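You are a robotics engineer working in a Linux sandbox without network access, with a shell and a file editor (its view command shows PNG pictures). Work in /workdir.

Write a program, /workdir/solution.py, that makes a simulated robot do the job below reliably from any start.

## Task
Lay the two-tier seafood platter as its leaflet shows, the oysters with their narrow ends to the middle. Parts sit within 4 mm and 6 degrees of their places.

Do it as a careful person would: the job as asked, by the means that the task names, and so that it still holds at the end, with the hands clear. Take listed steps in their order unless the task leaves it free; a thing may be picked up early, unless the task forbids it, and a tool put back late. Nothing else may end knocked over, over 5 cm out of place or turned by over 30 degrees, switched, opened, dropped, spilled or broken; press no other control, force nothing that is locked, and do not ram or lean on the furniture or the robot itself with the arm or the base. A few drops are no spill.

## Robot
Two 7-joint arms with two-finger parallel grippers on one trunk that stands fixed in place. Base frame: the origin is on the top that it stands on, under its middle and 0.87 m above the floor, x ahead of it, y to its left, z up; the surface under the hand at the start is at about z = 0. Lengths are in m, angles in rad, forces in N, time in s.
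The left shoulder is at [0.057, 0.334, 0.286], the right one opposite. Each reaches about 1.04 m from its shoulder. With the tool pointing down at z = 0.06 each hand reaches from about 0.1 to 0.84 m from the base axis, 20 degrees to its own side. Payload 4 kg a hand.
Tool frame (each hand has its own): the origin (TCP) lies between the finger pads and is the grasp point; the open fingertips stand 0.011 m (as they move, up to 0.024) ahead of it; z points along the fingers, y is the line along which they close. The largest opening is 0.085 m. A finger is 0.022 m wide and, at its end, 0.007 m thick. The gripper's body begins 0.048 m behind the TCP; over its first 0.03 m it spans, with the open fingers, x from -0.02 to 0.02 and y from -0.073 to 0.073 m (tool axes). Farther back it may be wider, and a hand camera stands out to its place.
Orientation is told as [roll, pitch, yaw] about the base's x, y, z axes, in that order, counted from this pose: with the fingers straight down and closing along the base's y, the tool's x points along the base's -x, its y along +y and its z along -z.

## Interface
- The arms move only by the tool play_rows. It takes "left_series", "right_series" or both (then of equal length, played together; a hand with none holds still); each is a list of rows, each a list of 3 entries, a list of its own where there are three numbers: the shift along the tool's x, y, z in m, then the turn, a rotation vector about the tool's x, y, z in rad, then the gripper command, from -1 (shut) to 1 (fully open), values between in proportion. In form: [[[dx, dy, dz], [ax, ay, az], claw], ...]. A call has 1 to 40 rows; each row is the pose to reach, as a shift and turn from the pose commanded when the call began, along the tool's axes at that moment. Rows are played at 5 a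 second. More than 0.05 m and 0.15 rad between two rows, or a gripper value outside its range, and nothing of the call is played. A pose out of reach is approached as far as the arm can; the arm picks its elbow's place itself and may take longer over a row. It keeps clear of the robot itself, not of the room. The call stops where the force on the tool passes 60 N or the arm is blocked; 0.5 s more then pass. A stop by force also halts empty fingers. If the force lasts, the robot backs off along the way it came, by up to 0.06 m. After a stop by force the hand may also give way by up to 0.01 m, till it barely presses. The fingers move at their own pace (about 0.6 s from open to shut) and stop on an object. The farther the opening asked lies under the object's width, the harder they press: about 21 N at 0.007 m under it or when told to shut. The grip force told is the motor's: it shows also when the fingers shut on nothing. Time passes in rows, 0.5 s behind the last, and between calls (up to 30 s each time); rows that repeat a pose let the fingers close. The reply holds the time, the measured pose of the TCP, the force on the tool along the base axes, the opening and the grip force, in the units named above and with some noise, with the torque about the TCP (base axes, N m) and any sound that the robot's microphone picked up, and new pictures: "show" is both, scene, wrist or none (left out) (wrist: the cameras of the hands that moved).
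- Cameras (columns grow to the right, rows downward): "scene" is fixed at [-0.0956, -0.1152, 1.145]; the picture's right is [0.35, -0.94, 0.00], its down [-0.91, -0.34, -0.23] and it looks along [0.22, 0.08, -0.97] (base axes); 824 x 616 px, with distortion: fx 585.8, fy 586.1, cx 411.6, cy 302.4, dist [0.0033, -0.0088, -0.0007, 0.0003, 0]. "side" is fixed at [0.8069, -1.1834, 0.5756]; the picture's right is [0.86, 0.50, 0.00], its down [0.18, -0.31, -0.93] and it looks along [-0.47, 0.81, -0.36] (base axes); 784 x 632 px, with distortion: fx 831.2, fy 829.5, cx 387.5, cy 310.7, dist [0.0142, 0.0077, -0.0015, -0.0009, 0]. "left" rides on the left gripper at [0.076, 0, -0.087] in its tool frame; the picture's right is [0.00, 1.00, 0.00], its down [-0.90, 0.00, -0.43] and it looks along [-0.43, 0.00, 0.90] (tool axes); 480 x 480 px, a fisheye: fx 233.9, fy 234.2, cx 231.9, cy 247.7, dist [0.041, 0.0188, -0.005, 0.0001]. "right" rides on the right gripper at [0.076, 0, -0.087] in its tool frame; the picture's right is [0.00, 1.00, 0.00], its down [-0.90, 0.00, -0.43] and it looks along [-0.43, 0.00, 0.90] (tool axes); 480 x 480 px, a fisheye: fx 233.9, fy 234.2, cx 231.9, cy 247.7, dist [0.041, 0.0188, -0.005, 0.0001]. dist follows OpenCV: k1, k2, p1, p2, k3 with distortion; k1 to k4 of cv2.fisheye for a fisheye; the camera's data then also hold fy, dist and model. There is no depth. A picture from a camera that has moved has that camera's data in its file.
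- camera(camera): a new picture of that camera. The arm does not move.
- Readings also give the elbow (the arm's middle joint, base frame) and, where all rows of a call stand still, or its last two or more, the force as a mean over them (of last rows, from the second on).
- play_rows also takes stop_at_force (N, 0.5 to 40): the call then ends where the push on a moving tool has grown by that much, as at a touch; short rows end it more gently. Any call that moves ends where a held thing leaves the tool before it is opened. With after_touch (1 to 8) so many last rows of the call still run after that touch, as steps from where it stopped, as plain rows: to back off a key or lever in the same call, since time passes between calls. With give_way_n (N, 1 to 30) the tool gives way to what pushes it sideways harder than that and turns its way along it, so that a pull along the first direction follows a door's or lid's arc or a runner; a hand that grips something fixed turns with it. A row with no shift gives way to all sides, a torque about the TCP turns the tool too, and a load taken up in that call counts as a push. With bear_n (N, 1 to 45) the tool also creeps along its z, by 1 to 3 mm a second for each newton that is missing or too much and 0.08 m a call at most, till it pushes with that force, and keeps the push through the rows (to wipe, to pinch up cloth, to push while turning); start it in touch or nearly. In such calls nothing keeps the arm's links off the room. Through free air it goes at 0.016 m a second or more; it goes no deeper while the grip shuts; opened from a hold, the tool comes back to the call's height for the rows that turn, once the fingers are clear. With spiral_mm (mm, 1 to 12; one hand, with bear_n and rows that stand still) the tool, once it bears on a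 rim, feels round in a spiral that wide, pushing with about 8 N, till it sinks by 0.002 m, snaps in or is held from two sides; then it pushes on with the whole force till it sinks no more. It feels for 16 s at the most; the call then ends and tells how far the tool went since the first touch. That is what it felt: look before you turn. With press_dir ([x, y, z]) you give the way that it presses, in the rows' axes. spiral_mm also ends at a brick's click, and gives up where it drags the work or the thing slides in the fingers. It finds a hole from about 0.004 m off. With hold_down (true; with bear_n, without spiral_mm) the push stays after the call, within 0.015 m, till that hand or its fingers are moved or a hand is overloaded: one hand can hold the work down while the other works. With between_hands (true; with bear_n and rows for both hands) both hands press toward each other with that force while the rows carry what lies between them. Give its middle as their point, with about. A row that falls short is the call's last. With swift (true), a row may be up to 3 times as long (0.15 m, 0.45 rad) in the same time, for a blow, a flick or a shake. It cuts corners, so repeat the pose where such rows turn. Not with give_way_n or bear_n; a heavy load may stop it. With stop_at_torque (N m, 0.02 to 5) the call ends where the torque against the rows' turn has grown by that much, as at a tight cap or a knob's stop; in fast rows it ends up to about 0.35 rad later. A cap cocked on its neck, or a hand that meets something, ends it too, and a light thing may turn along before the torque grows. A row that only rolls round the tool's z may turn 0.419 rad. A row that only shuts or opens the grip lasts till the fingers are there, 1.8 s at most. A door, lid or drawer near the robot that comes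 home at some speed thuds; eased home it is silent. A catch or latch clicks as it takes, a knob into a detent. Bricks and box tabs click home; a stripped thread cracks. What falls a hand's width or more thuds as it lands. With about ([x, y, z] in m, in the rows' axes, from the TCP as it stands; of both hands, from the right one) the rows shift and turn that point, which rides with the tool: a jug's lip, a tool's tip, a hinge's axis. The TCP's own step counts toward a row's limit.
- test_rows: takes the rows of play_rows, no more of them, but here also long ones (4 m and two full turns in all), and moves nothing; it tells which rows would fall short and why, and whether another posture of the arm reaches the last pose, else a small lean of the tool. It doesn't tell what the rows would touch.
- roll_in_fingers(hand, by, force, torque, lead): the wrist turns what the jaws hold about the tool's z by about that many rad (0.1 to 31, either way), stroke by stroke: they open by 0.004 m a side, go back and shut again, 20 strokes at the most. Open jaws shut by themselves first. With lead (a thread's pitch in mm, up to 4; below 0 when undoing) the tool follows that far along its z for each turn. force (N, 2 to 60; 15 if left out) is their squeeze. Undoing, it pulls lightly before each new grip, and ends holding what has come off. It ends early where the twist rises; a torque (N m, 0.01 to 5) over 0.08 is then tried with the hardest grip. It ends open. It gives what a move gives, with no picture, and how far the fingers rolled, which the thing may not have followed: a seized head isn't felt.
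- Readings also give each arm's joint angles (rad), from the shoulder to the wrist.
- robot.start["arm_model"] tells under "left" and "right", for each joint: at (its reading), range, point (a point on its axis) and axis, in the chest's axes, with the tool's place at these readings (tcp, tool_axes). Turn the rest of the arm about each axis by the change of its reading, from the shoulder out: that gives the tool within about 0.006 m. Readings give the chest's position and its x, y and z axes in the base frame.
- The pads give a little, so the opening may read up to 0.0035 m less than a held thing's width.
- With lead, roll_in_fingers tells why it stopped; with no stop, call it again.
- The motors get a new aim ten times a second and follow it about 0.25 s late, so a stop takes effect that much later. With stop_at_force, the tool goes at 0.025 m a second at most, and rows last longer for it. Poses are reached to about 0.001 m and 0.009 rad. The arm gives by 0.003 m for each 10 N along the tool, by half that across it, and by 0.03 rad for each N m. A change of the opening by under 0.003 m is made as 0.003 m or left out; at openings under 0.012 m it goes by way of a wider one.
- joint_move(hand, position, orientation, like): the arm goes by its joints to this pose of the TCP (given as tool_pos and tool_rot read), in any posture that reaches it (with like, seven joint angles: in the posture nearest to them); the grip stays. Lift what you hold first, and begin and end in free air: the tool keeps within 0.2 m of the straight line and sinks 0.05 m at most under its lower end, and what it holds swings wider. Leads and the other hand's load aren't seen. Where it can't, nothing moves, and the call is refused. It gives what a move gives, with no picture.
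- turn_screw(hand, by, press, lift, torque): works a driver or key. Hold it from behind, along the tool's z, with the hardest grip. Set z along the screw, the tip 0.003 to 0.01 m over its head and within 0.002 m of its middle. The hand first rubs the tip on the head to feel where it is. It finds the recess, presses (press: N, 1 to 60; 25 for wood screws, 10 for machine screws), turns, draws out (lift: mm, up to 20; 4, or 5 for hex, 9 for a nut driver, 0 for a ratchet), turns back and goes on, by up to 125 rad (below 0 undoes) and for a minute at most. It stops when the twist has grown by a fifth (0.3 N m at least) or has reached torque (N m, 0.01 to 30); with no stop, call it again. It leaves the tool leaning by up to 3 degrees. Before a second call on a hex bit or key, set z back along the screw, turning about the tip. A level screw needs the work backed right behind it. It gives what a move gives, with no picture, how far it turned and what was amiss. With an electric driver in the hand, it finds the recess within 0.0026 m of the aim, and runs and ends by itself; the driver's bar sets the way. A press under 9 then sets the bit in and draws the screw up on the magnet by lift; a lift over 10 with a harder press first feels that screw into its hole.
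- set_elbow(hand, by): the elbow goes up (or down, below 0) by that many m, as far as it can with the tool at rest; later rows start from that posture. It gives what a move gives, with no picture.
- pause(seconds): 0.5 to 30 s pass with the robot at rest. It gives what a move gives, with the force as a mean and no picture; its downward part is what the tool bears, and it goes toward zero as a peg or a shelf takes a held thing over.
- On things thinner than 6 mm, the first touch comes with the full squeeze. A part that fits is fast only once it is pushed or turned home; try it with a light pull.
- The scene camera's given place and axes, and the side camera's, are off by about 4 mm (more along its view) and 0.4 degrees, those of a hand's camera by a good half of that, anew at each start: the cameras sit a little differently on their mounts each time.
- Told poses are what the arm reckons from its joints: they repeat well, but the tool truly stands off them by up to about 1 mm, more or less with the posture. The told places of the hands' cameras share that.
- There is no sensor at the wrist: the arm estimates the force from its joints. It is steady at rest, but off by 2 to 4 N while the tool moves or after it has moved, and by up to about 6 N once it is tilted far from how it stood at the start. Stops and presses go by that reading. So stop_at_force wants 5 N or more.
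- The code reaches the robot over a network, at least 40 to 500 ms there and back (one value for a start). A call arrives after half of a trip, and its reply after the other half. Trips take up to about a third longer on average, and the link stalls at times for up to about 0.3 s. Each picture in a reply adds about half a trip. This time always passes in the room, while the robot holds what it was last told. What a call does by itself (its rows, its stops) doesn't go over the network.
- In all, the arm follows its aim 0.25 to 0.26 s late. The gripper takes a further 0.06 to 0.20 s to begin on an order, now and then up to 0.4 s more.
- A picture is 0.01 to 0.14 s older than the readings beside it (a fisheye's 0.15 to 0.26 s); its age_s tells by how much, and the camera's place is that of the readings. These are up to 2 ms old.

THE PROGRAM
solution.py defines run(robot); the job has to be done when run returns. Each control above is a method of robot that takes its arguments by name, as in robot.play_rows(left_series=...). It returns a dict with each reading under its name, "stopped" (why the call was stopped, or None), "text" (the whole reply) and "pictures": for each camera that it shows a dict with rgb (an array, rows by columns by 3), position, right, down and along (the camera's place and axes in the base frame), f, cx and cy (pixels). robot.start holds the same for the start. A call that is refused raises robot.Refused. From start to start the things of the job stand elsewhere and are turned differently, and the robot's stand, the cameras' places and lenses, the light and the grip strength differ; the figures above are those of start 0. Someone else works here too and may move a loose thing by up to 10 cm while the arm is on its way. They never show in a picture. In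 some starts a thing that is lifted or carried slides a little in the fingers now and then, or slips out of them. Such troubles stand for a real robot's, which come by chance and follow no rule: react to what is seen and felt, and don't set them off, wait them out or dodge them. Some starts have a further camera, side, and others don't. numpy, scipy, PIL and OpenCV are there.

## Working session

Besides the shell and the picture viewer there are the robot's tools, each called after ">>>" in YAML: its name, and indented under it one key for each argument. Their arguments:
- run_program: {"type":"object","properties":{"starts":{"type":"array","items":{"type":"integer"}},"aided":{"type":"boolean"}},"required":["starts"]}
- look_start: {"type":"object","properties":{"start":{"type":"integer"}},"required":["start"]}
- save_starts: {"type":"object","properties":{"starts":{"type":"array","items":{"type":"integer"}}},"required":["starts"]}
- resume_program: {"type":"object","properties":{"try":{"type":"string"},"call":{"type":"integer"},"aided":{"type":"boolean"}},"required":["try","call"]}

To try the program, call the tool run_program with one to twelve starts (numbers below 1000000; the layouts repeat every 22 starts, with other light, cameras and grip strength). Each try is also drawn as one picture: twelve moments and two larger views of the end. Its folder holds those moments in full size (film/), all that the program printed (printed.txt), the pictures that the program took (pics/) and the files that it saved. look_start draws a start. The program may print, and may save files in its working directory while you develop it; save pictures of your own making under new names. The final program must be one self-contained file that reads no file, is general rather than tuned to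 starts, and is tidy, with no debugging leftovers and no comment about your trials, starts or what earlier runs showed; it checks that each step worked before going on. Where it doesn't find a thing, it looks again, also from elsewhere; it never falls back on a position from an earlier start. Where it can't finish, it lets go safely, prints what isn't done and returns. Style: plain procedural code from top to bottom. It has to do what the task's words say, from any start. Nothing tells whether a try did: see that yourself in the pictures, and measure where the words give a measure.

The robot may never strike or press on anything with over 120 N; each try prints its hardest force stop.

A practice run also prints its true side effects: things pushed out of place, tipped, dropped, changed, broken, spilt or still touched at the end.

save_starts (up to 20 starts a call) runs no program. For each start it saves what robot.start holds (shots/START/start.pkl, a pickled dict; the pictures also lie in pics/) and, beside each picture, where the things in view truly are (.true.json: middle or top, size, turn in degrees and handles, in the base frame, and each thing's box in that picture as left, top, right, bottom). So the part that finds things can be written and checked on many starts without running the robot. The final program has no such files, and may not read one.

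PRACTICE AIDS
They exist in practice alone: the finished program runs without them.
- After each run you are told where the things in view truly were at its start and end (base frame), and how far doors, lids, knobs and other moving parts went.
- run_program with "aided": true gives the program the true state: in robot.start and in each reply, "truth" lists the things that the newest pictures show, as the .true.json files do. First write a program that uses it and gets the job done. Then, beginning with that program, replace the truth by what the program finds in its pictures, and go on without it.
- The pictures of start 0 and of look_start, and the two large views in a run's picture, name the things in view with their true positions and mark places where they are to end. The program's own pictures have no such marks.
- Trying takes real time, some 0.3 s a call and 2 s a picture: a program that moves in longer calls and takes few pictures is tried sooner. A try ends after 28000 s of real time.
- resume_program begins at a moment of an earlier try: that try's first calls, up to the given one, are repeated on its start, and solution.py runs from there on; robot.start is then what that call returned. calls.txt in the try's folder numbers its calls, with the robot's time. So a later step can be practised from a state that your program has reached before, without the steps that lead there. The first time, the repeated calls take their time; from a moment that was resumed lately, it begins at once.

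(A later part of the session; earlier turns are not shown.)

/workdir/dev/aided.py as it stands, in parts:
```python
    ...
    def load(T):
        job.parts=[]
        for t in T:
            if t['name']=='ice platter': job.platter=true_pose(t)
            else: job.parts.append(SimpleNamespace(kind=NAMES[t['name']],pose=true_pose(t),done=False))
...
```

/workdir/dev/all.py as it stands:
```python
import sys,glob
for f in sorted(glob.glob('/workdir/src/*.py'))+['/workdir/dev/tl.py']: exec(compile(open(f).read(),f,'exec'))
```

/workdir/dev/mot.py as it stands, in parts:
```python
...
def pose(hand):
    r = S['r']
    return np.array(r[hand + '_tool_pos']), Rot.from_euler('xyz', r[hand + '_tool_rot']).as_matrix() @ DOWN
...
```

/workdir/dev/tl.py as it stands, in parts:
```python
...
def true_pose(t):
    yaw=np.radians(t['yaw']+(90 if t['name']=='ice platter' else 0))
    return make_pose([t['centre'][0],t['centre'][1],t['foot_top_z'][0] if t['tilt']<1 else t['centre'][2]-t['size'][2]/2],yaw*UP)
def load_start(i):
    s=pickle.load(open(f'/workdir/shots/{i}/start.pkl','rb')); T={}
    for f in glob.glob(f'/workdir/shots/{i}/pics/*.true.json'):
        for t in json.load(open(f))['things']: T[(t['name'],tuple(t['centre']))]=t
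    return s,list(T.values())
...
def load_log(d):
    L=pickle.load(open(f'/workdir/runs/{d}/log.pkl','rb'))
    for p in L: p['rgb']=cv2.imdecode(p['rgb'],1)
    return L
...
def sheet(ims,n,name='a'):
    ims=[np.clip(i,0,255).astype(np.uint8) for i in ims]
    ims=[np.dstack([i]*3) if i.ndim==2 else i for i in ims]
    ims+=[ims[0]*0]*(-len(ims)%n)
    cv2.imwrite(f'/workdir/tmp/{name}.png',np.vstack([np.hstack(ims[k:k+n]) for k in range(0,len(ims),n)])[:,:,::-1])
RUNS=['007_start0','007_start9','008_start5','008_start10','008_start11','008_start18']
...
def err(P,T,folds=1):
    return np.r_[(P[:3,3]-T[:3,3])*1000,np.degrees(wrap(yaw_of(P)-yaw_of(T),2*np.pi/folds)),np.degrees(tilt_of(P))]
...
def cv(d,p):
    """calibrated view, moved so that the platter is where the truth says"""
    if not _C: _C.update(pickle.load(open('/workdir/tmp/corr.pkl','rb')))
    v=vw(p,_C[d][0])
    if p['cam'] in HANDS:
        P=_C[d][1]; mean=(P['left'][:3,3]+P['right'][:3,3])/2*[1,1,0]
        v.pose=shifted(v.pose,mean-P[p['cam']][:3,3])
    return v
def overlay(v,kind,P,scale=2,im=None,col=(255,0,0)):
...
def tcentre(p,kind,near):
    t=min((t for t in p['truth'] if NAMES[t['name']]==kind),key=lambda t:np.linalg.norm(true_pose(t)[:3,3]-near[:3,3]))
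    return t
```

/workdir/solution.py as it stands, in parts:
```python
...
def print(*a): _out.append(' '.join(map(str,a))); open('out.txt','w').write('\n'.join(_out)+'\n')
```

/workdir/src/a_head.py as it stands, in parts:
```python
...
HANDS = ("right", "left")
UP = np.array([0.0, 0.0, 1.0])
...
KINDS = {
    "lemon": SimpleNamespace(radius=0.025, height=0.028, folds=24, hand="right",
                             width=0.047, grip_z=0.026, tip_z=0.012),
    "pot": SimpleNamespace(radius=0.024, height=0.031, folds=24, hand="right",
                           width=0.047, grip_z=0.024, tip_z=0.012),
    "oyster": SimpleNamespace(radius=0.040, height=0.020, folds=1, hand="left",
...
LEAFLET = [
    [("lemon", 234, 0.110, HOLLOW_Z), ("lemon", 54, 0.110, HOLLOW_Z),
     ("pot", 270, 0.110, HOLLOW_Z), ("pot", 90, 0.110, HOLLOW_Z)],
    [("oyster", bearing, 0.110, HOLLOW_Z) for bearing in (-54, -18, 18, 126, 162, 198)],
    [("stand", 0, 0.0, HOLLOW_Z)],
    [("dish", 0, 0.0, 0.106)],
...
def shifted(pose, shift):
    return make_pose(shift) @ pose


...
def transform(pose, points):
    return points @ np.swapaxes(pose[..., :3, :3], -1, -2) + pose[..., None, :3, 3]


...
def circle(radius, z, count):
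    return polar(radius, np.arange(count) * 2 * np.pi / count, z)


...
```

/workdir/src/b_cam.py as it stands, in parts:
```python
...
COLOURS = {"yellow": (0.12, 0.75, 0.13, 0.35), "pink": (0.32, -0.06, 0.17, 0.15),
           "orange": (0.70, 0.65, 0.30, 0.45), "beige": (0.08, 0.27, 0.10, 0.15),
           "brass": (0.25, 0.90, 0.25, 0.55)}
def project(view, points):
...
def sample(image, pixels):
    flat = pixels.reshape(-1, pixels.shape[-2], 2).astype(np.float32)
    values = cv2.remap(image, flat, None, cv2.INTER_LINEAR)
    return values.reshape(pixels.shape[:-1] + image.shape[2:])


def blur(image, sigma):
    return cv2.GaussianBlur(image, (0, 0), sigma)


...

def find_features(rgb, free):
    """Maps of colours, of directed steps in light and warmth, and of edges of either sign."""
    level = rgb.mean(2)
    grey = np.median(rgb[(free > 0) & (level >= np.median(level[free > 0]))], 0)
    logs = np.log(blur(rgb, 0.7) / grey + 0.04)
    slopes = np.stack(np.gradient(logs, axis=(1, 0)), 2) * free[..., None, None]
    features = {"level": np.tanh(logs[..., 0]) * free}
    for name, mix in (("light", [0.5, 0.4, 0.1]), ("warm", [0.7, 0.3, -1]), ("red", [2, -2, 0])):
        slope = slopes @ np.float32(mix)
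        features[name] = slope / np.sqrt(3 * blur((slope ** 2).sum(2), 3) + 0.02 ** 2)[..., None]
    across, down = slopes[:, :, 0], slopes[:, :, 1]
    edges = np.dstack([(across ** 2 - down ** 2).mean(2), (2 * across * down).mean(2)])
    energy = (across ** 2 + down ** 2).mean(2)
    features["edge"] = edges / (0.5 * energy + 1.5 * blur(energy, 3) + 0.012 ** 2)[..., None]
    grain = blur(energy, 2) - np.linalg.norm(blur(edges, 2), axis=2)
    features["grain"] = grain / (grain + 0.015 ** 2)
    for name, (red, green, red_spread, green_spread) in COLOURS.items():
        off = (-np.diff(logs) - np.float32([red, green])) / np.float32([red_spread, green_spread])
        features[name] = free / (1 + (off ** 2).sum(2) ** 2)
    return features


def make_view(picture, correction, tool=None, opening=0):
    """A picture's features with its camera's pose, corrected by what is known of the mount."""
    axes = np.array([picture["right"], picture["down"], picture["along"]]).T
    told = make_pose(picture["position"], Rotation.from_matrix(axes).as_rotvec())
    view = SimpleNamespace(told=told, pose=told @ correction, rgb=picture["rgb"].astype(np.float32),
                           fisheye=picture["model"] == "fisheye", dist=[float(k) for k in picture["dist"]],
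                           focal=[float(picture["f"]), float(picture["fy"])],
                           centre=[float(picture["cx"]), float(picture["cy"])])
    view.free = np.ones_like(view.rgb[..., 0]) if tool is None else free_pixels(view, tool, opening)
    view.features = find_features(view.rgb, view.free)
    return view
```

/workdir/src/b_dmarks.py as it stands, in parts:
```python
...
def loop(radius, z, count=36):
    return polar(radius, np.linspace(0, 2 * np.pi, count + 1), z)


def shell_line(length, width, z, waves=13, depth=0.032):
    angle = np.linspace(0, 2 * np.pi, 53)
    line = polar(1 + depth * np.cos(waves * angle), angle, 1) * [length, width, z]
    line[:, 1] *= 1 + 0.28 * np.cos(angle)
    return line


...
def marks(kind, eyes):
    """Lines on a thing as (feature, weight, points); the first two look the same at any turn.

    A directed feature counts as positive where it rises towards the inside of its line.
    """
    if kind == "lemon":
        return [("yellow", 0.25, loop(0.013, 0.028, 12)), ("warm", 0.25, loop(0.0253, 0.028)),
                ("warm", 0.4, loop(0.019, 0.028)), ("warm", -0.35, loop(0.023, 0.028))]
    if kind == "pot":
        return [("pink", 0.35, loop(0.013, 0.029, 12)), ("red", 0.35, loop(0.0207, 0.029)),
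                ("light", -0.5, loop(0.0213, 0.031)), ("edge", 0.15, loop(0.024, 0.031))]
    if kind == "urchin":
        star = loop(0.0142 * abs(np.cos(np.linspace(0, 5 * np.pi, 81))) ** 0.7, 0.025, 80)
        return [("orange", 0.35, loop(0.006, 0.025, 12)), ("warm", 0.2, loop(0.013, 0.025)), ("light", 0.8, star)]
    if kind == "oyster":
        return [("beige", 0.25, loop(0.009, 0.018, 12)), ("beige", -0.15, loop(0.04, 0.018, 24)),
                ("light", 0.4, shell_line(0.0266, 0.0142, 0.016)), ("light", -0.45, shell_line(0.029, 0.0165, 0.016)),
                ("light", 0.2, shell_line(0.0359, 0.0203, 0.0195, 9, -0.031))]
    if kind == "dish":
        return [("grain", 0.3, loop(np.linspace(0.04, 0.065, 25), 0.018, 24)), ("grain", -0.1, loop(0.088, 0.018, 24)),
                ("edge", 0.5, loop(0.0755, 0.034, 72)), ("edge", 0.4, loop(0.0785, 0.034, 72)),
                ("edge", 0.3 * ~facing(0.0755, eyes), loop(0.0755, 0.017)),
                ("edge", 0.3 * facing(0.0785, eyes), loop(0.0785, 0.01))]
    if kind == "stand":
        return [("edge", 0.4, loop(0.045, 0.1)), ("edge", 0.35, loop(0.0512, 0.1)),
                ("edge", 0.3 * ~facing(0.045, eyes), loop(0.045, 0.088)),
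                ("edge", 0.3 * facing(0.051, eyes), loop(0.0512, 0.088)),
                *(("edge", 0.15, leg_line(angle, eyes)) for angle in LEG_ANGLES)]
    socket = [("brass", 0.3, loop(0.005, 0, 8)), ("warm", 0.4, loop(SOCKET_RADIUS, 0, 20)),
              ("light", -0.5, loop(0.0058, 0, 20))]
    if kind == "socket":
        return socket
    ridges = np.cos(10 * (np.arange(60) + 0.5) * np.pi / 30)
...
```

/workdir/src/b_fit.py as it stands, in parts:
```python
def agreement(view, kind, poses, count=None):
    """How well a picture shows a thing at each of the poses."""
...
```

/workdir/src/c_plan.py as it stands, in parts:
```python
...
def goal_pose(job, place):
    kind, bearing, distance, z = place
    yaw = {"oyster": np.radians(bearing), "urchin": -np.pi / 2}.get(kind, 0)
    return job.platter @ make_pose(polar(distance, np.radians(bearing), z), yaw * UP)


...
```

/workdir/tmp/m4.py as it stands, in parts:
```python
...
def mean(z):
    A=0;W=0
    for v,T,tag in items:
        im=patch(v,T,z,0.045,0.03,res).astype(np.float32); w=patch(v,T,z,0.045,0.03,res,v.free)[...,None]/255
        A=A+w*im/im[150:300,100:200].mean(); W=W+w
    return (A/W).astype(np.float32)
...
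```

View /workdir/tmp/a.png

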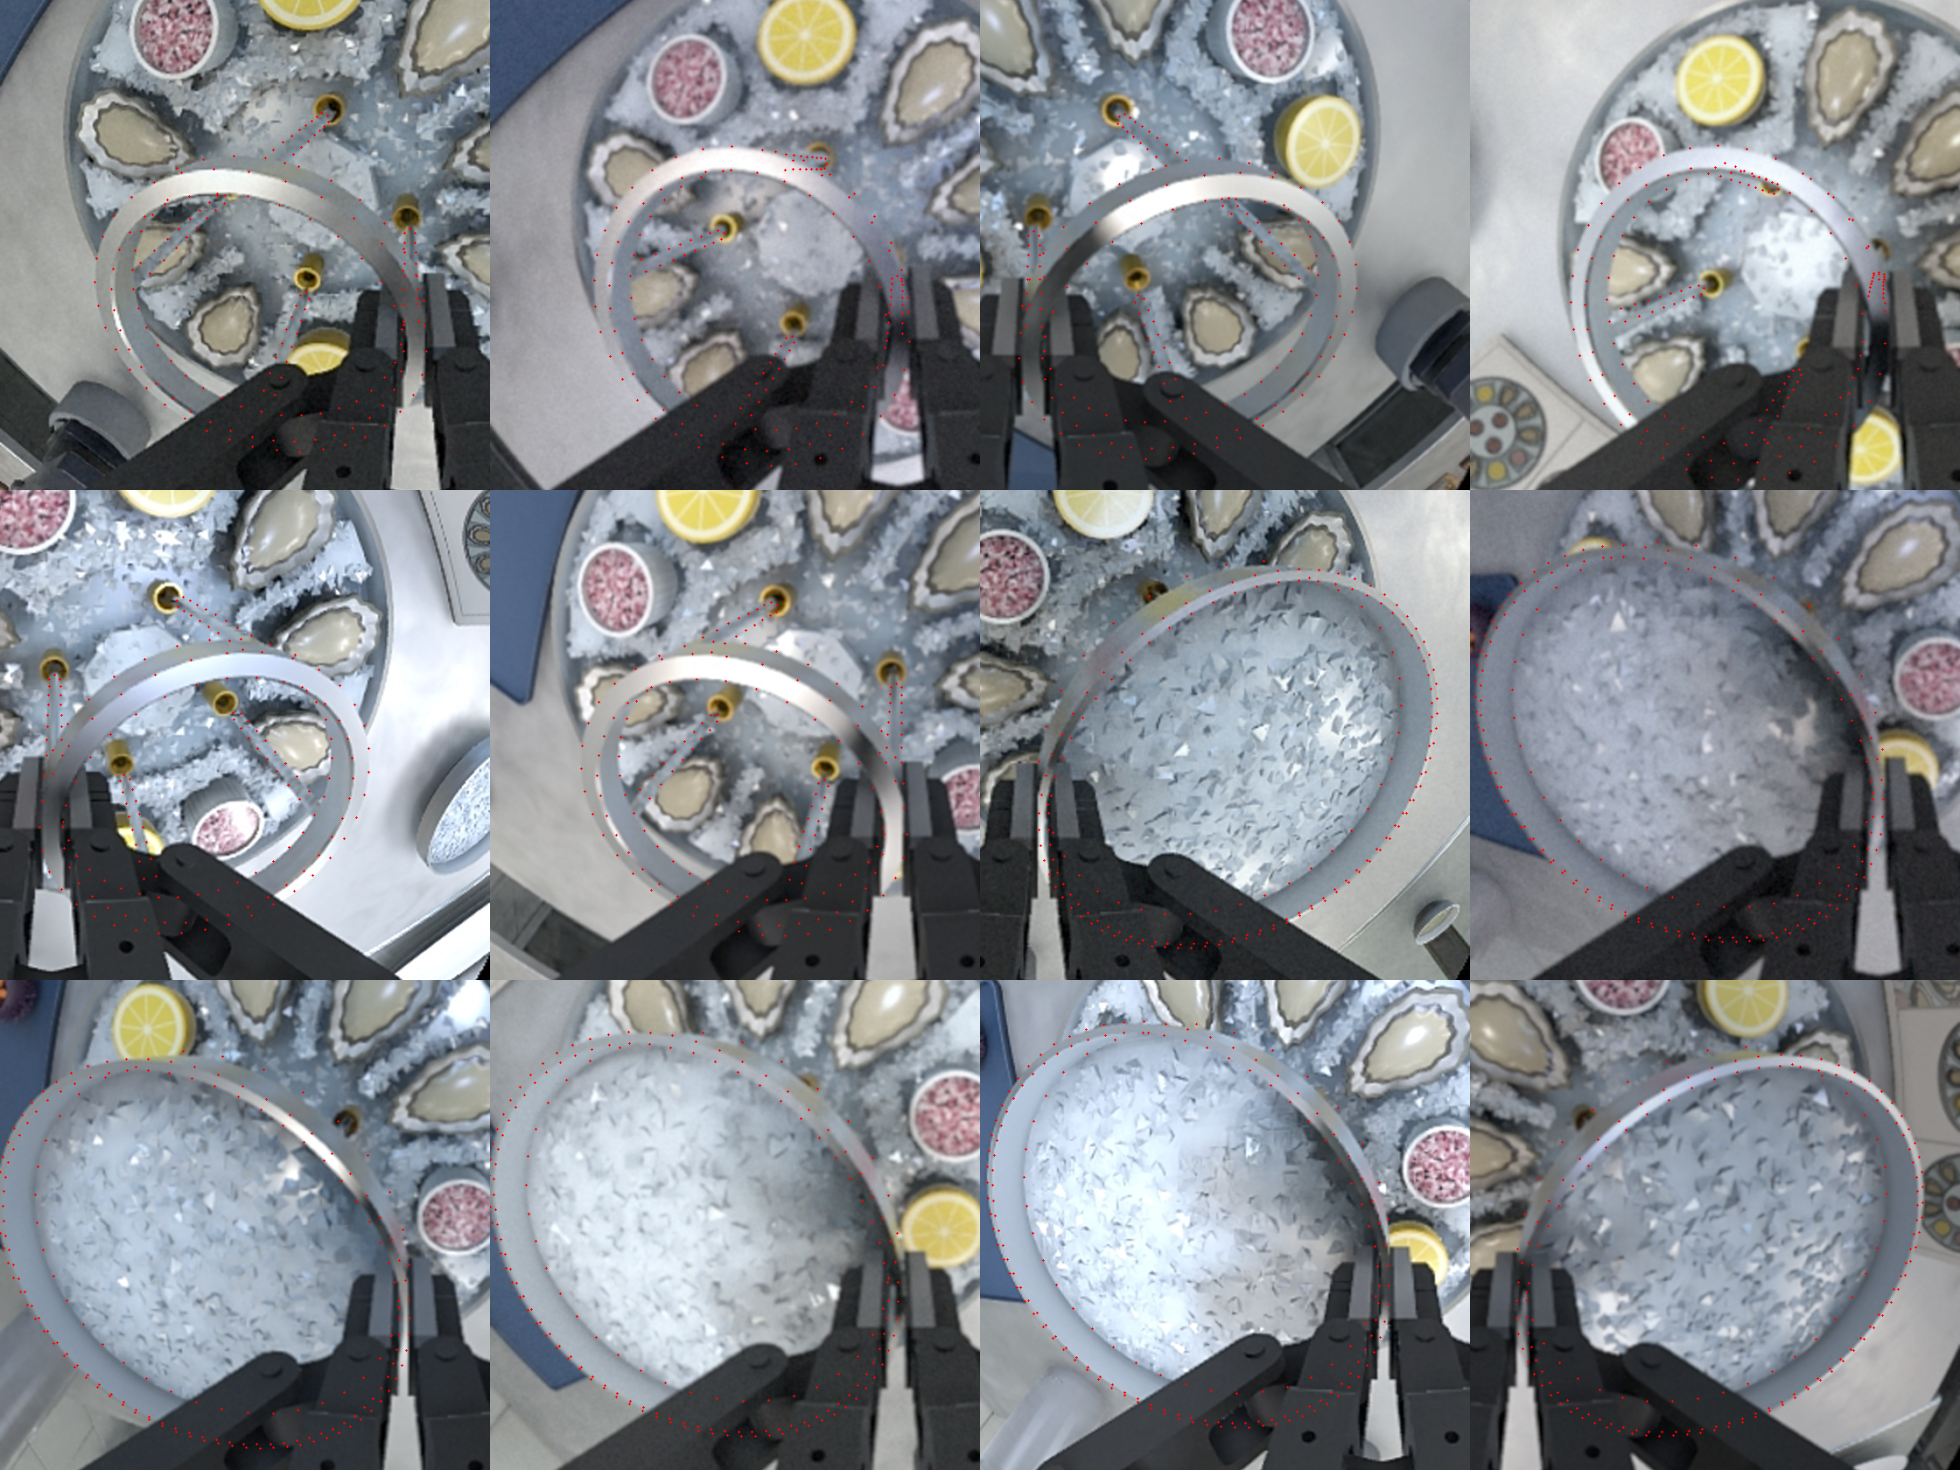

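```bash
cd /workdir && python3 - <<'E'
s=open('/workdir/src/b_cam.py').read()
a=s.index('def find_features'); b=s.index('def make_view')
s=s[:a]+'''def find_features(rgb, free):
    """Maps of colours, of directed steps in light and hue, of edges and of graininess."""
    level = rgb.mean(2)
    grey = np.median(rgb[(free > 0) & (level >= np.median(level[free > 0]))], 0)
    light = blur(rgb, 0.7) / grey + 0.04
    slopes = np.stack(np.gradient(light, axis=(1, 0)), 2) * (free / blur(light.mean(2), 6))[..., None, None]
    features = {"level": np.tanh(np.log(light[..., 0])) * free}
    for name, mix in (("light", [0.5, 0.4, 0.1]), ("warm", [0.7, 0.3, -1]), ("red", [2, -2, 0])):
        slope = slopes @ np.float32(mix)
        features[name] = slope / np.sqrt(3.5 * blur((slope ** 2).sum(2), 4) + 0.018 ** 2)[..., None]
    across, down = slopes[:, :, 0], slopes[:, :, 1]
    edges = np.dstack([(across ** 2 - down ** 2).mean(2), (2 * across * down).mean(2)])
    energy = (across ** 2 + down ** 2).mean(2)
    features["edge"] = edges / (0.5 * energy + 1.5 * blur(energy, 3) + 0.01 ** 2)[..., None]
    grain = blur(energy, 2) - np.linalg.norm(blur(edges, 2), axis=2)
    features["grain"] = grain / (grain + 0.015 ** 2)
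    hues = -np.diff(np.log(light))
    for name, (red, green, red_spread, green_spread) in COLOURS.items():
        off = (hues - np.float32([red, green])) / np.float32([red_spread, green_spread])
        features[name] = free / (1 + (off ** 2).sum(2) ** 2)
    return features


'''+s[b:]
open('/workdir/src/b_cam.py','w').write(s)
E
cat > tmp/m5.py <<'E'
# refit scale and height of every directed mark, per run and overall
exec(open('dev/all.py').read())
np.set_printoptions(precision=2)
base=marks
for k in sys.argv[1:]:
    items=[]
    for d in RUNS:
        ps=[p for p in load_log(d) if p['kind']==k and p['tag'] in('low','placed','above','lifted')][:12]
        for p in ps:
            v=cv(d,p); need={m[0] for m in base(k,np.ones((1,1,3)))}; v.features={n:f for n,f in v.features.items() if n in need}; del v.rgb
            t=tcentre(p,k,p['near']); T=true_pose(t)
            items.append([v,T,d,p['tag'],T,t['tilt']])
    n=len(base(k,np.ones((1,1,3)))); adj=np.zeros((n,2))
    def grow(line,a):
        r=np.linalg.norm(line[...,:2],axis=-1).mean(); return line*[1+a[0]/r,1+a[0]/r,1]+a[1]*UP
    for it in range(3):
        marks=lambda kk,e:[(f,w,grow(l,a)) for (f,w,l),a in zip(base(kk,e),adj)]
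        S=[]
        for item in items:
            tl=np.radians(item[5]+0.5)*(item[3] in('above','lifted'))
            item[4],sc=fit([item[0]],k,item[1],[.003,.003,0.0007,tl,tl,0.04*(KINDS[k].folds<10)],shifted(item[1],KINDS[k].height/2*UP),draws=200); S.append(sc)
        for j,(f,w,l) in enumerate(base(k,np.ones((1,1,3)))):
            if items[0][0].features[f].ndim<3 or l.ndim==3: continue
            G=np.stack(np.meshgrid(np.arange(-1.5,1.51,0.1),np.arange(-4,4.1,0.5)),-1).reshape(-1,2)/1000
            marks=lambda kk,e:[(f,base(kk,e)[j][1],np.array([grow(l,g) for g in G]))]
            A=np.array([agreement(i[0],k,np.tile(i[4],(len(G),1,1))) for i in items])
            adj[j]=G[A.mean(0).argmax()]
            if it==2:
                same=G[:,1]==adj[j,1]
                print(k,f,'r %.1f z %.1f'%(np.linalg.norm(l[:,:2],axis=1).mean()*1000,l[0,2]*1000),'adj',adj[j]*1000,'resp %.2f'%(A.mean(0).max()/np.abs(w).max()),'per run',np.array([G[same][A[[i[2]==d for i in items]].mean(0)[same].argmax(),0]*1000 for d in RUNS]))
    print('  score',np.mean(S))
E
python3 tmp/m5.py lemon pot urchin oyster dish stand
```

```text
lemon warm r 25.3 z 28.0 adj [0. 0.] resp 0.68 per run [-0.2  0.2  0.1  0.1  0.   0. ]
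lemon warm r 19.0 z 28.0 adj [0.1 0. ] resp 0.71 per run [0.1 0.  0.1 0.2 0.3 0.2]
lemon warm r 23.0 z 28.0 adj [-0.2 -0.5] resp 0.47 per run [-0.2 -0.2 -0.2 -0.2 -0.2 -0.2]
  score 0.8264695121858745
pot red r 20.7 z 29.0 adj [-0.2 -0.5] resp 0.57 per run [-0.1 -0.2 -0.2 -0.2  0.  -0.3]
pot light r 21.3 z 31.0 adj [0.1 0. ] resp 0.80 per run [0.1 0.1 0.2 0.1 0.1 0.1]
pot edge r 24.0 z 31.0 adj [-0.6 -3. ] resp 0.46 per run [-0.6 -0.6 -0.4 -0.6 -0.7 -0.6]
  score 0.9271234161618168
urchin warm r 13.0 z 25.0 adj [-0.1 -0.5] resp 0.37 per run [-0.3 -0.5 -0.2  0.   0.   0. ]
urchin light r 10.0 z 25.0 adj [-0.8  0. ] resp 0.69 per run [-1.  -1.  -0.8 -0.8 -0.7 -0.8]
  score 0.914912654179391
oyster light r 21.0 z 16.0 adj [-1.1  1. ] resp 0.61 per run [-1.1 -1.1 -1.1 -1.1 -1.1 -1.1]
oyster light r 23.3 z 16.0 adj [0.1 0. ] resp 0.79 per run [0.  0.1 0.1 0.1 0.1 0.1]
oyster light r 28.8 z 19.5 adj [ 0.2 -0.5] resp 0.56 per run [0.2 0.2 0.  0.2 0.5 0.1]
  score 0.8893208242337304
dish edge r 75.5 z 34.0 adj [0.1 0. ] resp 0.48 per run [0.1 0.1 0.1 0.1 0.1 0.1]
dish edge r 78.5 z 34.0 adj [-0.4 -1. ] resp 0.40 per run [-0.5 -0.4 -0.4 -0.4 -0.4 -0.5]
dish edge r 75.5 z 17.0 adj [-0.2  0. ] resp 0.26 per run [ 0.  -0.4 -0.3 -0.2 -0.4  0.1]
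dish edge r 78.5 z 10.0 adj [-1.  4.] resp 0.13 per run [-1.  -1.  -1.  -1.1 -1.  -1.1]
  score 0.6566817218679654
stand edge r 45.0 z 100.0 adj [0.2 0. ] resp 0.48 per run [0.3 0.1 0.4 0.2 0.2 0.2]
stand edge r 51.2 z 100.0 adj [0. 0.] resp 0.45 per run [0. 0. 0. 0. 0. 0.]
stand edge r 45.0 z 88.0 adj [-0.2  0. ] resp 0.26 per run [-0.4 -0.2 -0.2 -0.2 -0.2 -0.2]
stand edge r 51.2 z 88.0 adj [-0.4 -1. ] resp 0.15 per run [-0.3 -0.6 -0.4 -0.5 -0.4 -0.5]
  score 0.6944736452503154
```

```bash
cd /workdir && python3 - <<'E'
s=open('/workdir/src/b_dmarks.py').read()
s=s.replace('loop(0.019, 0.028)','loop(0.0191, 0.028)').replace('loop(0.023, 0.028)','loop(0.0229, 0.028)')
s=s.replace('loop(0.0207, 0.029)','loop(0.0205, 0.0285)').replace('("light", -0.5, loop(0.0213, 0.031)), ("edge", 0.15, loop(0.024, 0.031))','("light", -0.6, loop(0.0214, 0.031))')
s=s.replace('0.0142 * abs','0.0131 * abs').replace('shell_line(0.0266, 0.0142, 0.016)','shell_line(0.0252, 0.0135, 0.017)').replace('loop(0.0785, 0.034, 72)','loop(0.0782, 0.034, 72)').replace('loop(0.045, 0.1)','loop(0.0452, 0.1)')
open('/workdir/src/b_dmarks.py','w').write(s)
E
cat > tmp/m6.py <<'E'
exec(open('dev/all.py').read())
c=[]
for d in RUNS:
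    for p in load_log(d):
        if p['cam'] not in HANDS: continue
        ts=[t for t in p['truth'] if t['name']=='ice dish']
        if not ts: continue
        T=true_pose(ts[0]); e=np.array(p['position'])-T[:3,3]; el=np.degrees(np.arctan2(e[2],np.hypot(*e[:2])-0.07))
        if -e@p['along']/np.linalg.norm(e)>0.62 and -e@p['down']/np.linalg.norm(e)<0.3: c.append((el,d,p,T))
        c.sort(key=lambda a:a[0]); c=c[:3]
for i in range(22):
    s,TT=load_start(i)
    if 'side' in s['pictures']:
        p=s['pictures']['side']; p['cam']='side'; T=[true_pose(t) for t in TT if t['name']=='ice dish'][0]; e=np.array(p['position'])-T[:3,3]
        c.append((np.degrees(np.arctan2(e[2],np.hypot(*e[:2]))),RUNS[0],p,T))
ims=[]
for el,d,p,T in c[:3]+sorted(c[3:],key=lambda a:a[0])[:3]:
    v=cv(d,p); u=project(v,transform(T,loop(0.09,0.017))); m=u.mean(0); h=np.ptp(u,axis=0).max()*0.6; print(el)
    g=np.linspace(-h,h,500); ims.append(cv2.remap(v.rgb,(np.stack(np.meshgrid(g,g),-1)+m).astype(np.float32),None,cv2.INTER_CUBIC))
S=pickle.load(open('runs/004_start9/shots.pkl','rb')); print(type(S),[ (s['tag'] if isinstance(s,dict) else s) for s in S]); 
sheet(ims,3)
E
python3 tmp/m6.py; ls runs/004_start9 runs/008_start5
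```

```text
14.734773796496395
18.252446469048135
31.386410121388124
13.720335378096872
17.840022454054438
18.323300821919275
<class 'list'> ['leaf25', 'leaf14', 'leaf8', 'leaf7', 'leaf6', 'leaf5', 'leaf1', 'leaf2', 'leaf3', 'leaf4', 'plat', 'plat', 'plat', 'platn', 'platn', 'platn', 'platn', 'platn', 'dish', '', '']
runs/004_start9:
calls.txt
film
film.png
pics
printed.txt
shots.pkl
solution.py

runs/008_start5:
calls.txt
film
film.png
log.pkl
out.txt
pics
printed.txt
solution.py
```

View /workdir/tmp/a.png

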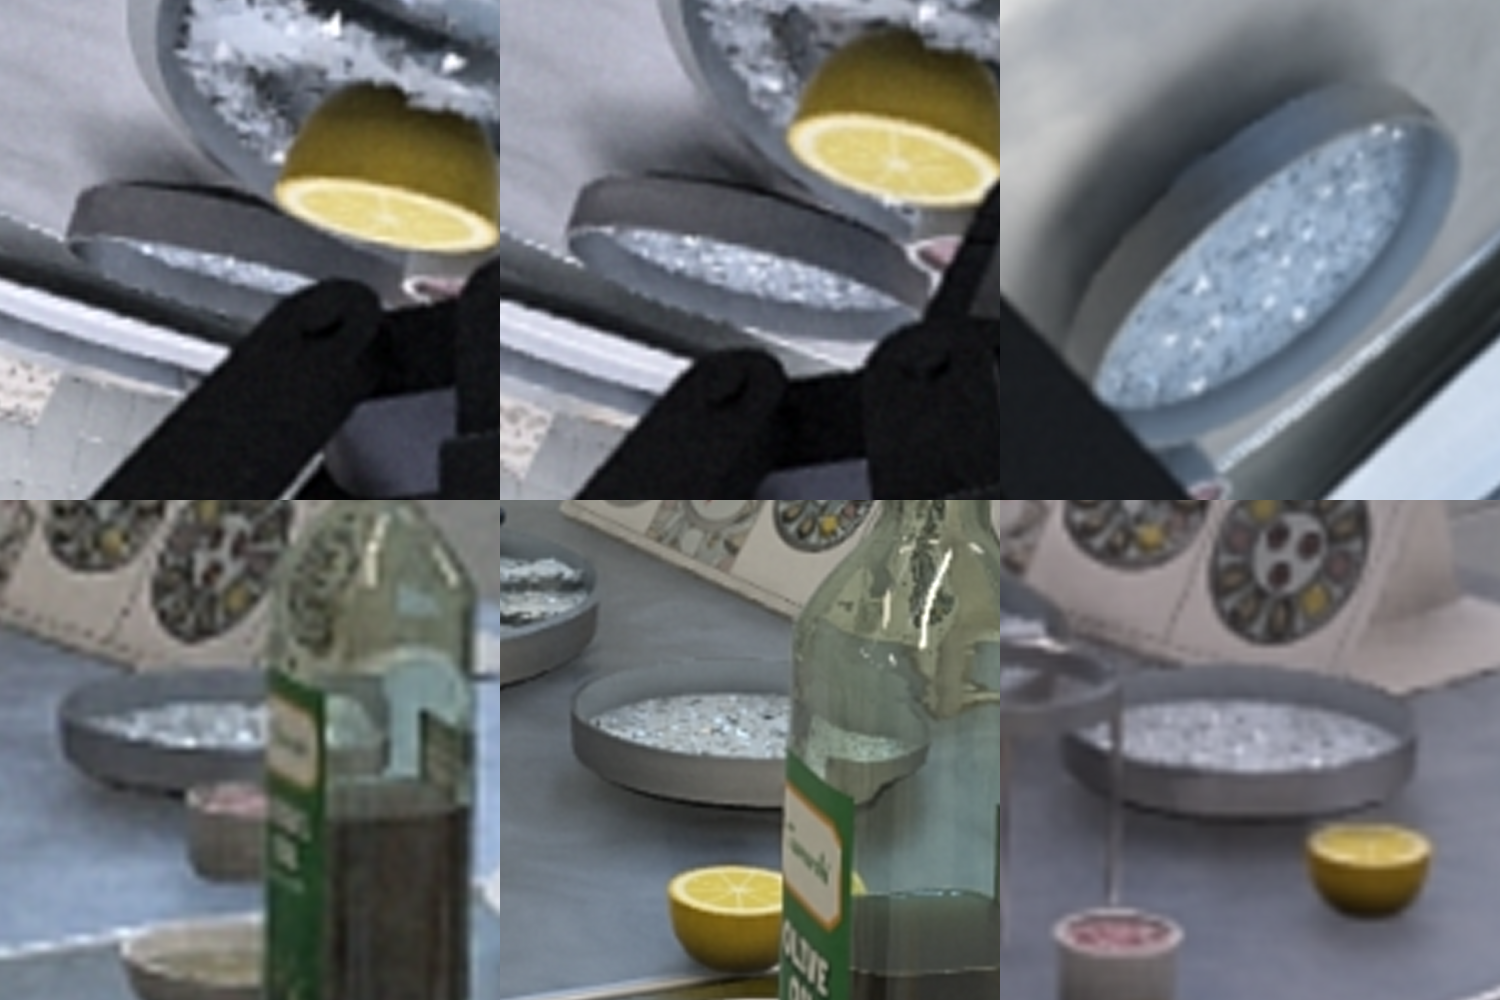

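```bash
cd /workdir && sed -i 's/("edge", 0.3 \* facing(0.0785, eyes), loop(0.0785, 0.01))/("edge", 0.3 * facing(0.0782, eyes), loop(0.0772, 0.014))/' src/b_dmarks.py && cat > tmp/l1.py <<'E'
exec(open('dev/all.py').read())
from scipy.optimize import least_squares
S={s['tag']:s for s in pickle.load(open('runs/004_start9/shots.pkl','rb'))}
def V(t):
    p=S[t]; p=p if 'rgb' in p else p['pic']; return make_view(p,np.eye(4))
print(S['leaf8'].keys())
v=V('leaf8'); print(v.pose)
n=np.array([-np.sin(np.pi/3),0,np.cos(np.pi/3)]); up=np.array([np.cos(np.pi/3),0,np.sin(np.pi/3)]); right=np.array([0,-1.,0])
g=np.linspace(-1,1,1300)*0.9
c=v.pose[:3,2]/-(v.pose[:3,2]@n)
X=v.pose[:3,3]+c+g[None,:,None]*right-g[:,None,None]*up
im=cv2.remap(v.rgb,project(v,X),None,cv2.INTER_CUBIC); np.save('tmp/leaf.npy',im); sheet([im],1)
E
python3 tmp/l1.py
```

```text
dict_keys(['position', 'right', 'down', 'along', 'f', 'cx', 'cy', 'fy', 'dist', 'model', 'age_s', 'rgb', 'tag', 'cam', 'truth', 'read'])
[[ 0.002  0.078  0.997  0.512]
 [ 1.     0.001 -0.002 -0.345]
 [-0.001  0.997 -0.078  0.119]
 [ 0.     0.     0.     1.   ]]
```

View /workdir/tmp/a.png

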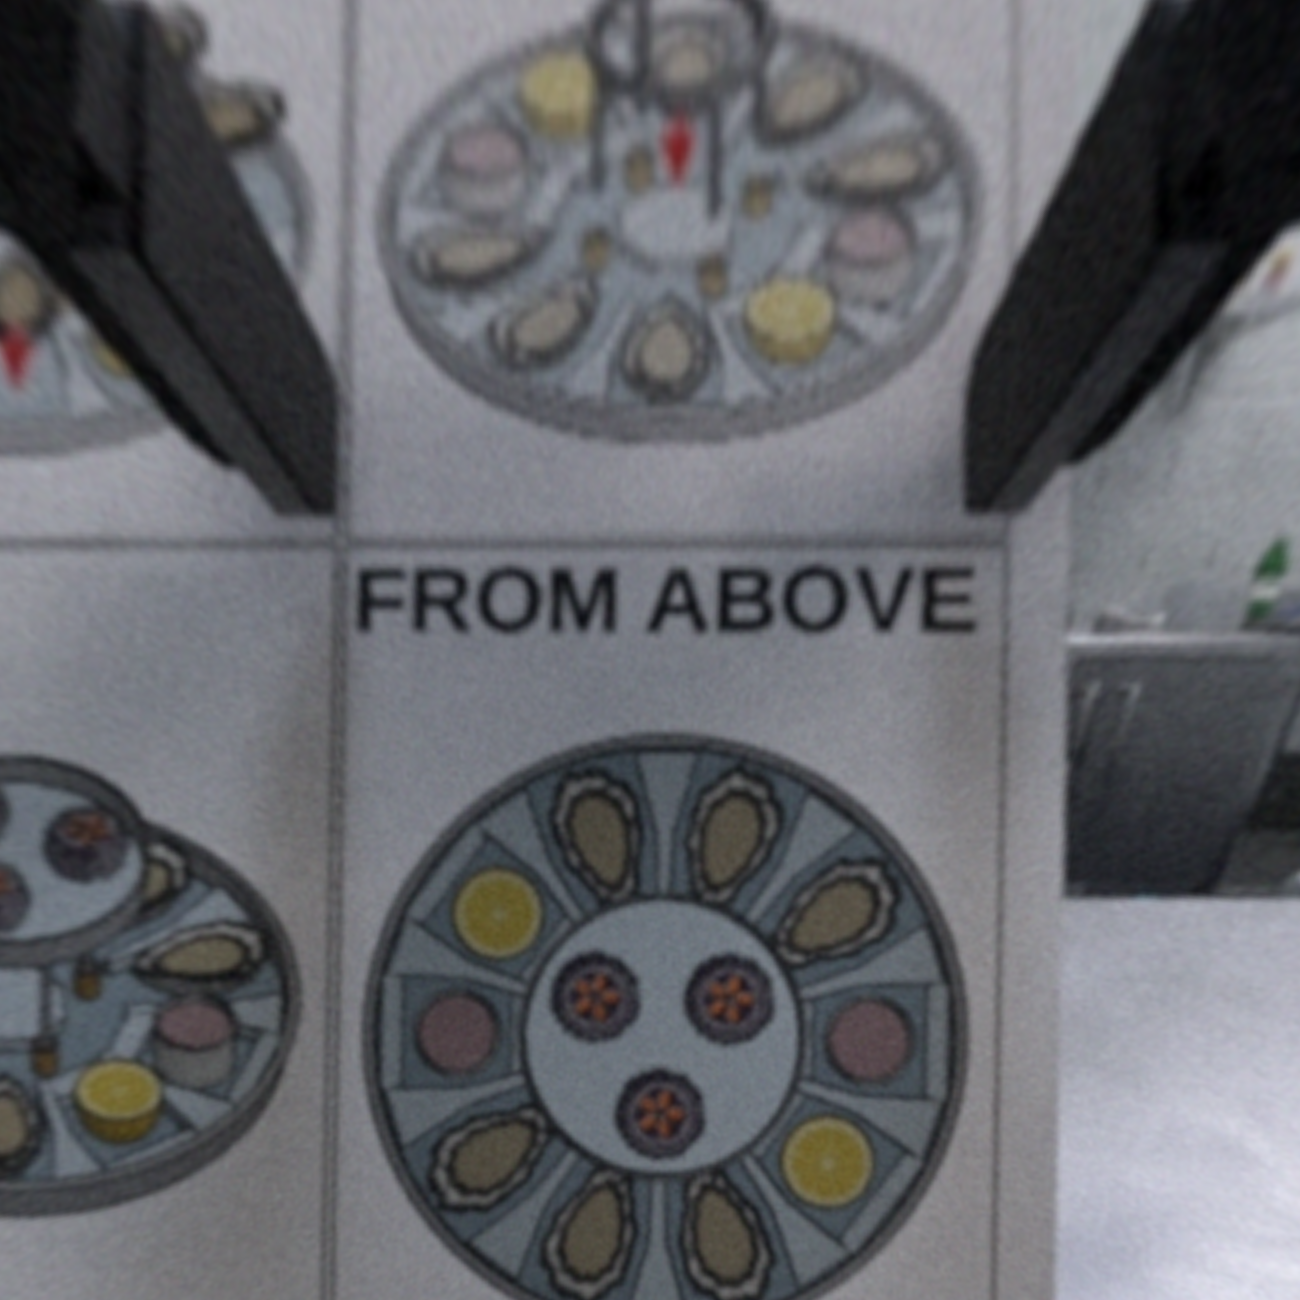

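```bash
cd /workdir && cat > tmp/l2.py <<'E'
exec(open('tmp/l1.py').read().split('g=np.lin')[0])
g=(np.arange(420)-209.5)*0.9*2/1299*1.8
X=v.pose[:3,3]+c+(g[None,:,None]+15*1.8/1299)*right-(g[:,None,None]+387*1.8/1299)*up
im=cv2.remap(v.rgb,project(v,X),None,cv2.INTER_CUBIC)
pic=dict(position=[0,0,100],right=[0,-1,0],down=[-1,0,0],along=[0,0,-1],rgb=im,model='pinhole',dist=[0]*5,f=102000,fy=102000,cx=209.5,cy=209.5)
w=make_view(pic,np.eye(4)); job=SimpleNamespace(platter=np.eye(4))
ov=None; pts=[]; ideal=[]; kinds=[]; yaws=[]
for place in LEAFLET[0]+LEAFLET[1]+LEAFLET[4]:
    G=goal_pose(job,place); P,sc=fit([w],place[0],G,[.008,.008,0,0,0,0.5]); ov=overlay(w,place[0],P,3,ov)
    pts.append(P[:2,3]); ideal.append(G[:2,3]); kinds.append(place[0]); yaws.append(err(P,G)[3])
pts=np.array(pts); ideal=np.array(ideal)
H=cv2.findHomography(pts[:10],ideal[:10])[0]
Hp=lambda q:cv2.perspectiveTransform(np.float64(q)[None],H)[0]
Hi=lambda q:cv2.perspectiveTransform(np.float64(q)[None],np.linalg.inv(H))[0]
for k,q,y in zip(kinds,Hp(pts),yaws): print(k,'r %.1f'%(np.hypot(*q)*1000),'bearing %.1f'%np.degrees(np.arctan2(q[1],q[0])),'yaw %.1f'%y)
for lo,hi in((69,80),(150,167)):
    print([(r,int(np.median(sample(im.mean(2),project(w,np.c_[Hi(circle(r/1000,0,200)[:,:2]),np.zeros(200)]))))) for r in np.arange(lo,hi,0.5).tolist()])
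cv2.imwrite('tmp/a.png',np.clip((cv2.resize(im,None,fx=3,fy=3,interpolation=cv2.INTER_CUBIC)-20)*2,0,255)[...,::-1])
E
python3 tmp/l2.py
```

```text
dict_keys(['position', 'right', 'down', 'along', 'f', 'cx', 'cy', 'fy', 'dist', 'model', 'age_s', 'rgb', 'tag', 'cam', 'truth', 'read'])
[[ 0.002  0.078  0.997  0.512]
 [ 1.     0.001 -0.002 -0.345]
 [-0.001  0.997 -0.078  0.119]
 [ 0.     0.     0.     1.   ]]Traceback (most recent call last):
  File "/workdir/tmp/l2.py", line 3, in <module>
    X=v.pose[:3,3]+c+(g[None,:,None]+15*1.8/1299)*right-(g[:,None,None]+387*1.8/1299)*up
                   ^
NameError: name 'c' is not defined. Did you mean: 'cv'?
```

View /workdir/tmp/a.png

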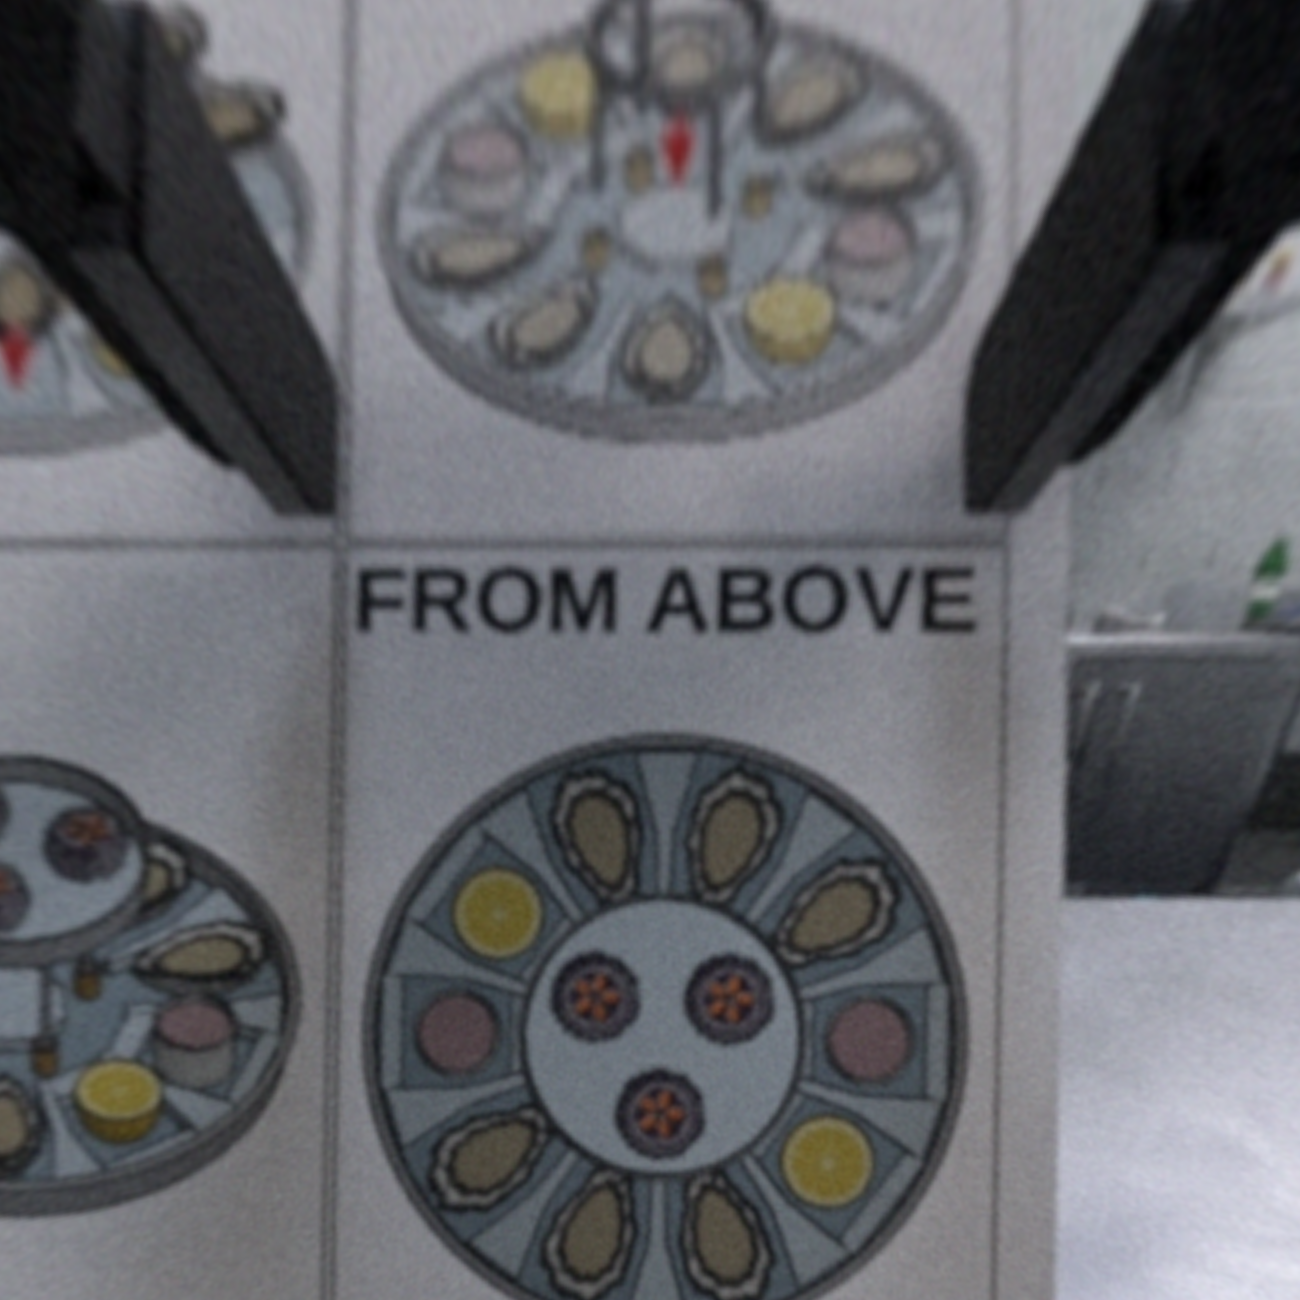

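```bash
cd /workdir && sed -i '1a c=v.pose[:3,2]/-(v.pose[:3,2]@n)' tmp/l2.py && sed -i 's/0\.110/0.112/g' src/a_head.py && python3 tmp/l2.py | tail -15
```

```text
lemon r 113.5 bearing -125.5 yaw 0.3
lemon r 110.0 bearing 53.7 yaw 2.9
pot r 109.3 bearing -90.9 yaw 3.9
pot r 113.9 bearing 90.7 yaw 7.2
oyster r 113.1 bearing -53.7 yaw -0.9
oyster r 112.6 bearing -17.8 yaw -1.3
oyster r 112.2 bearing 17.9 yaw -1.3
oyster r 111.3 bearing 125.4 yaw -1.1
oyster r 111.6 bearing 161.9 yaw -1.3
oyster r 112.2 bearing -161.7 yaw -1.2
urchin r 42.5 bearing -57.6 yaw -1.0
urchin r 43.7 bearing 58.4 yaw 0.2
urchin r 39.9 bearing 178.8 yaw -0.5
[(69.0, 117), (69.5, 117), (70.0, 117), (70.5, 116), (71.0, 115), (71.5, 113), (72.0, 109), (72.5, 105), (73.0, 98), (73.5, 91), (74.0, 82), (74.5, 73), (75.0, 64), (75.5, 57), (76.0, 53), (76.5, 50), (77.0, 50), (77.5, 53), (78.0, 56), (78.5, 59), (79.0, 63), (79.5, 67)]
[(150.0, 86), (150.5, 85), (151.0, 83), (151.5, 80), (152.0, 77), (152.5, 73), (153.0, 70), (153.5, 67), (154.0, 63), (154.5, 59), (155.0, 55), (155.5, 50), (156.0, 47), (156.5, 47), (157.0, 48), (157.5, 49), (158.0, 51), (158.5, 54), (159.0, 57), (159.5, 61), (160.0, 64), (160.5, 66), (161.0, 67), (161.5, 68), (162.0, 70), (162.5, 72), (163.0, 74), (163.5, 76), (164.0, 81), (164.5, 89), (165.0, 97), (165.5, 106), (166.0, 113), (166.5, 119)][ WARN:0@1.052] global loadsave.cpp:1063 imwrite_ Unsupported depth image for selected encoder is fallbacked to CV_8U.
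```

```bash
cd /workdir && python3 - <<'E'
s=open('tmp/l2.py').read()
s=s.replace("ov=None;","base=marks\ndef marks(k,e): return [('warm',1,loop(0.023,0))] if k=='lemon' else [('red',1,loop(0.021,0))] if k=='pot' else base(k,e)\nov=None;")
open('tmp/l2.py','w').write(s)
E
python3 tmp/l2.py 2>&1| tail -16
```

```text
 [ 0.     0.     0.     1.   ]]
lemon r 110.5 bearing -125.9 yaw -4.5
lemon r 113.0 bearing 54.1 yaw 2.1
pot r 112.6 bearing -89.8 yaw 0.2
pot r 111.6 bearing 89.9 yaw 1.7
oyster r 112.2 bearing -54.3 yaw -0.9
oyster r 111.8 bearing -18.0 yaw -1.3
oyster r 111.5 bearing 18.1 yaw -1.3
oyster r 111.4 bearing 126.0 yaw -1.1
oyster r 112.3 bearing 162.1 yaw -1.3
oyster r 113.0 bearing -162.1 yaw -1.2
urchin r 41.5 bearing -59.1 yaw -1.0
urchin r 43.0 bearing 59.9 yaw 0.2
urchin r 41.3 bearing 178.6 yaw -0.5
[(69.0, 117), (69.5, 117), (70.0, 117), (70.5, 116), (71.0, 114), (71.5, 110), (72.0, 105), (72.5, 98), (73.0, 89), (73.5, 79), (74.0, 70), (74.5, 62), (75.0, 55), (75.5, 51), (76.0, 49), (76.5, 49), (77.0, 51), (77.5, 53), (78.0, 57), (78.5, 61), (79.0, 64), (79.5, 68)]
[(150.0, 85), (150.5, 82), (151.0, 79), (151.5, 76), (152.0, 73), (152.5, 71), (153.0, 69), (153.5, 65), (154.0, 61), (154.5, 56), (155.0, 53), (155.5, 50), (156.0, 47), (156.5, 48), (157.0, 50), (157.5, 51), (158.0, 52), (158.5, 54), (159.0, 58), (159.5, 62), (160.0, 65), (160.5, 66), (161.0, 67), (161.5, 69), (162.0, 71), (162.5, 73), (163.0, 75), (163.5, 78), (164.0, 82), (164.5, 89), (165.0, 98), (165.5, 106), (166.0, 114), (166.5, 120)]
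```

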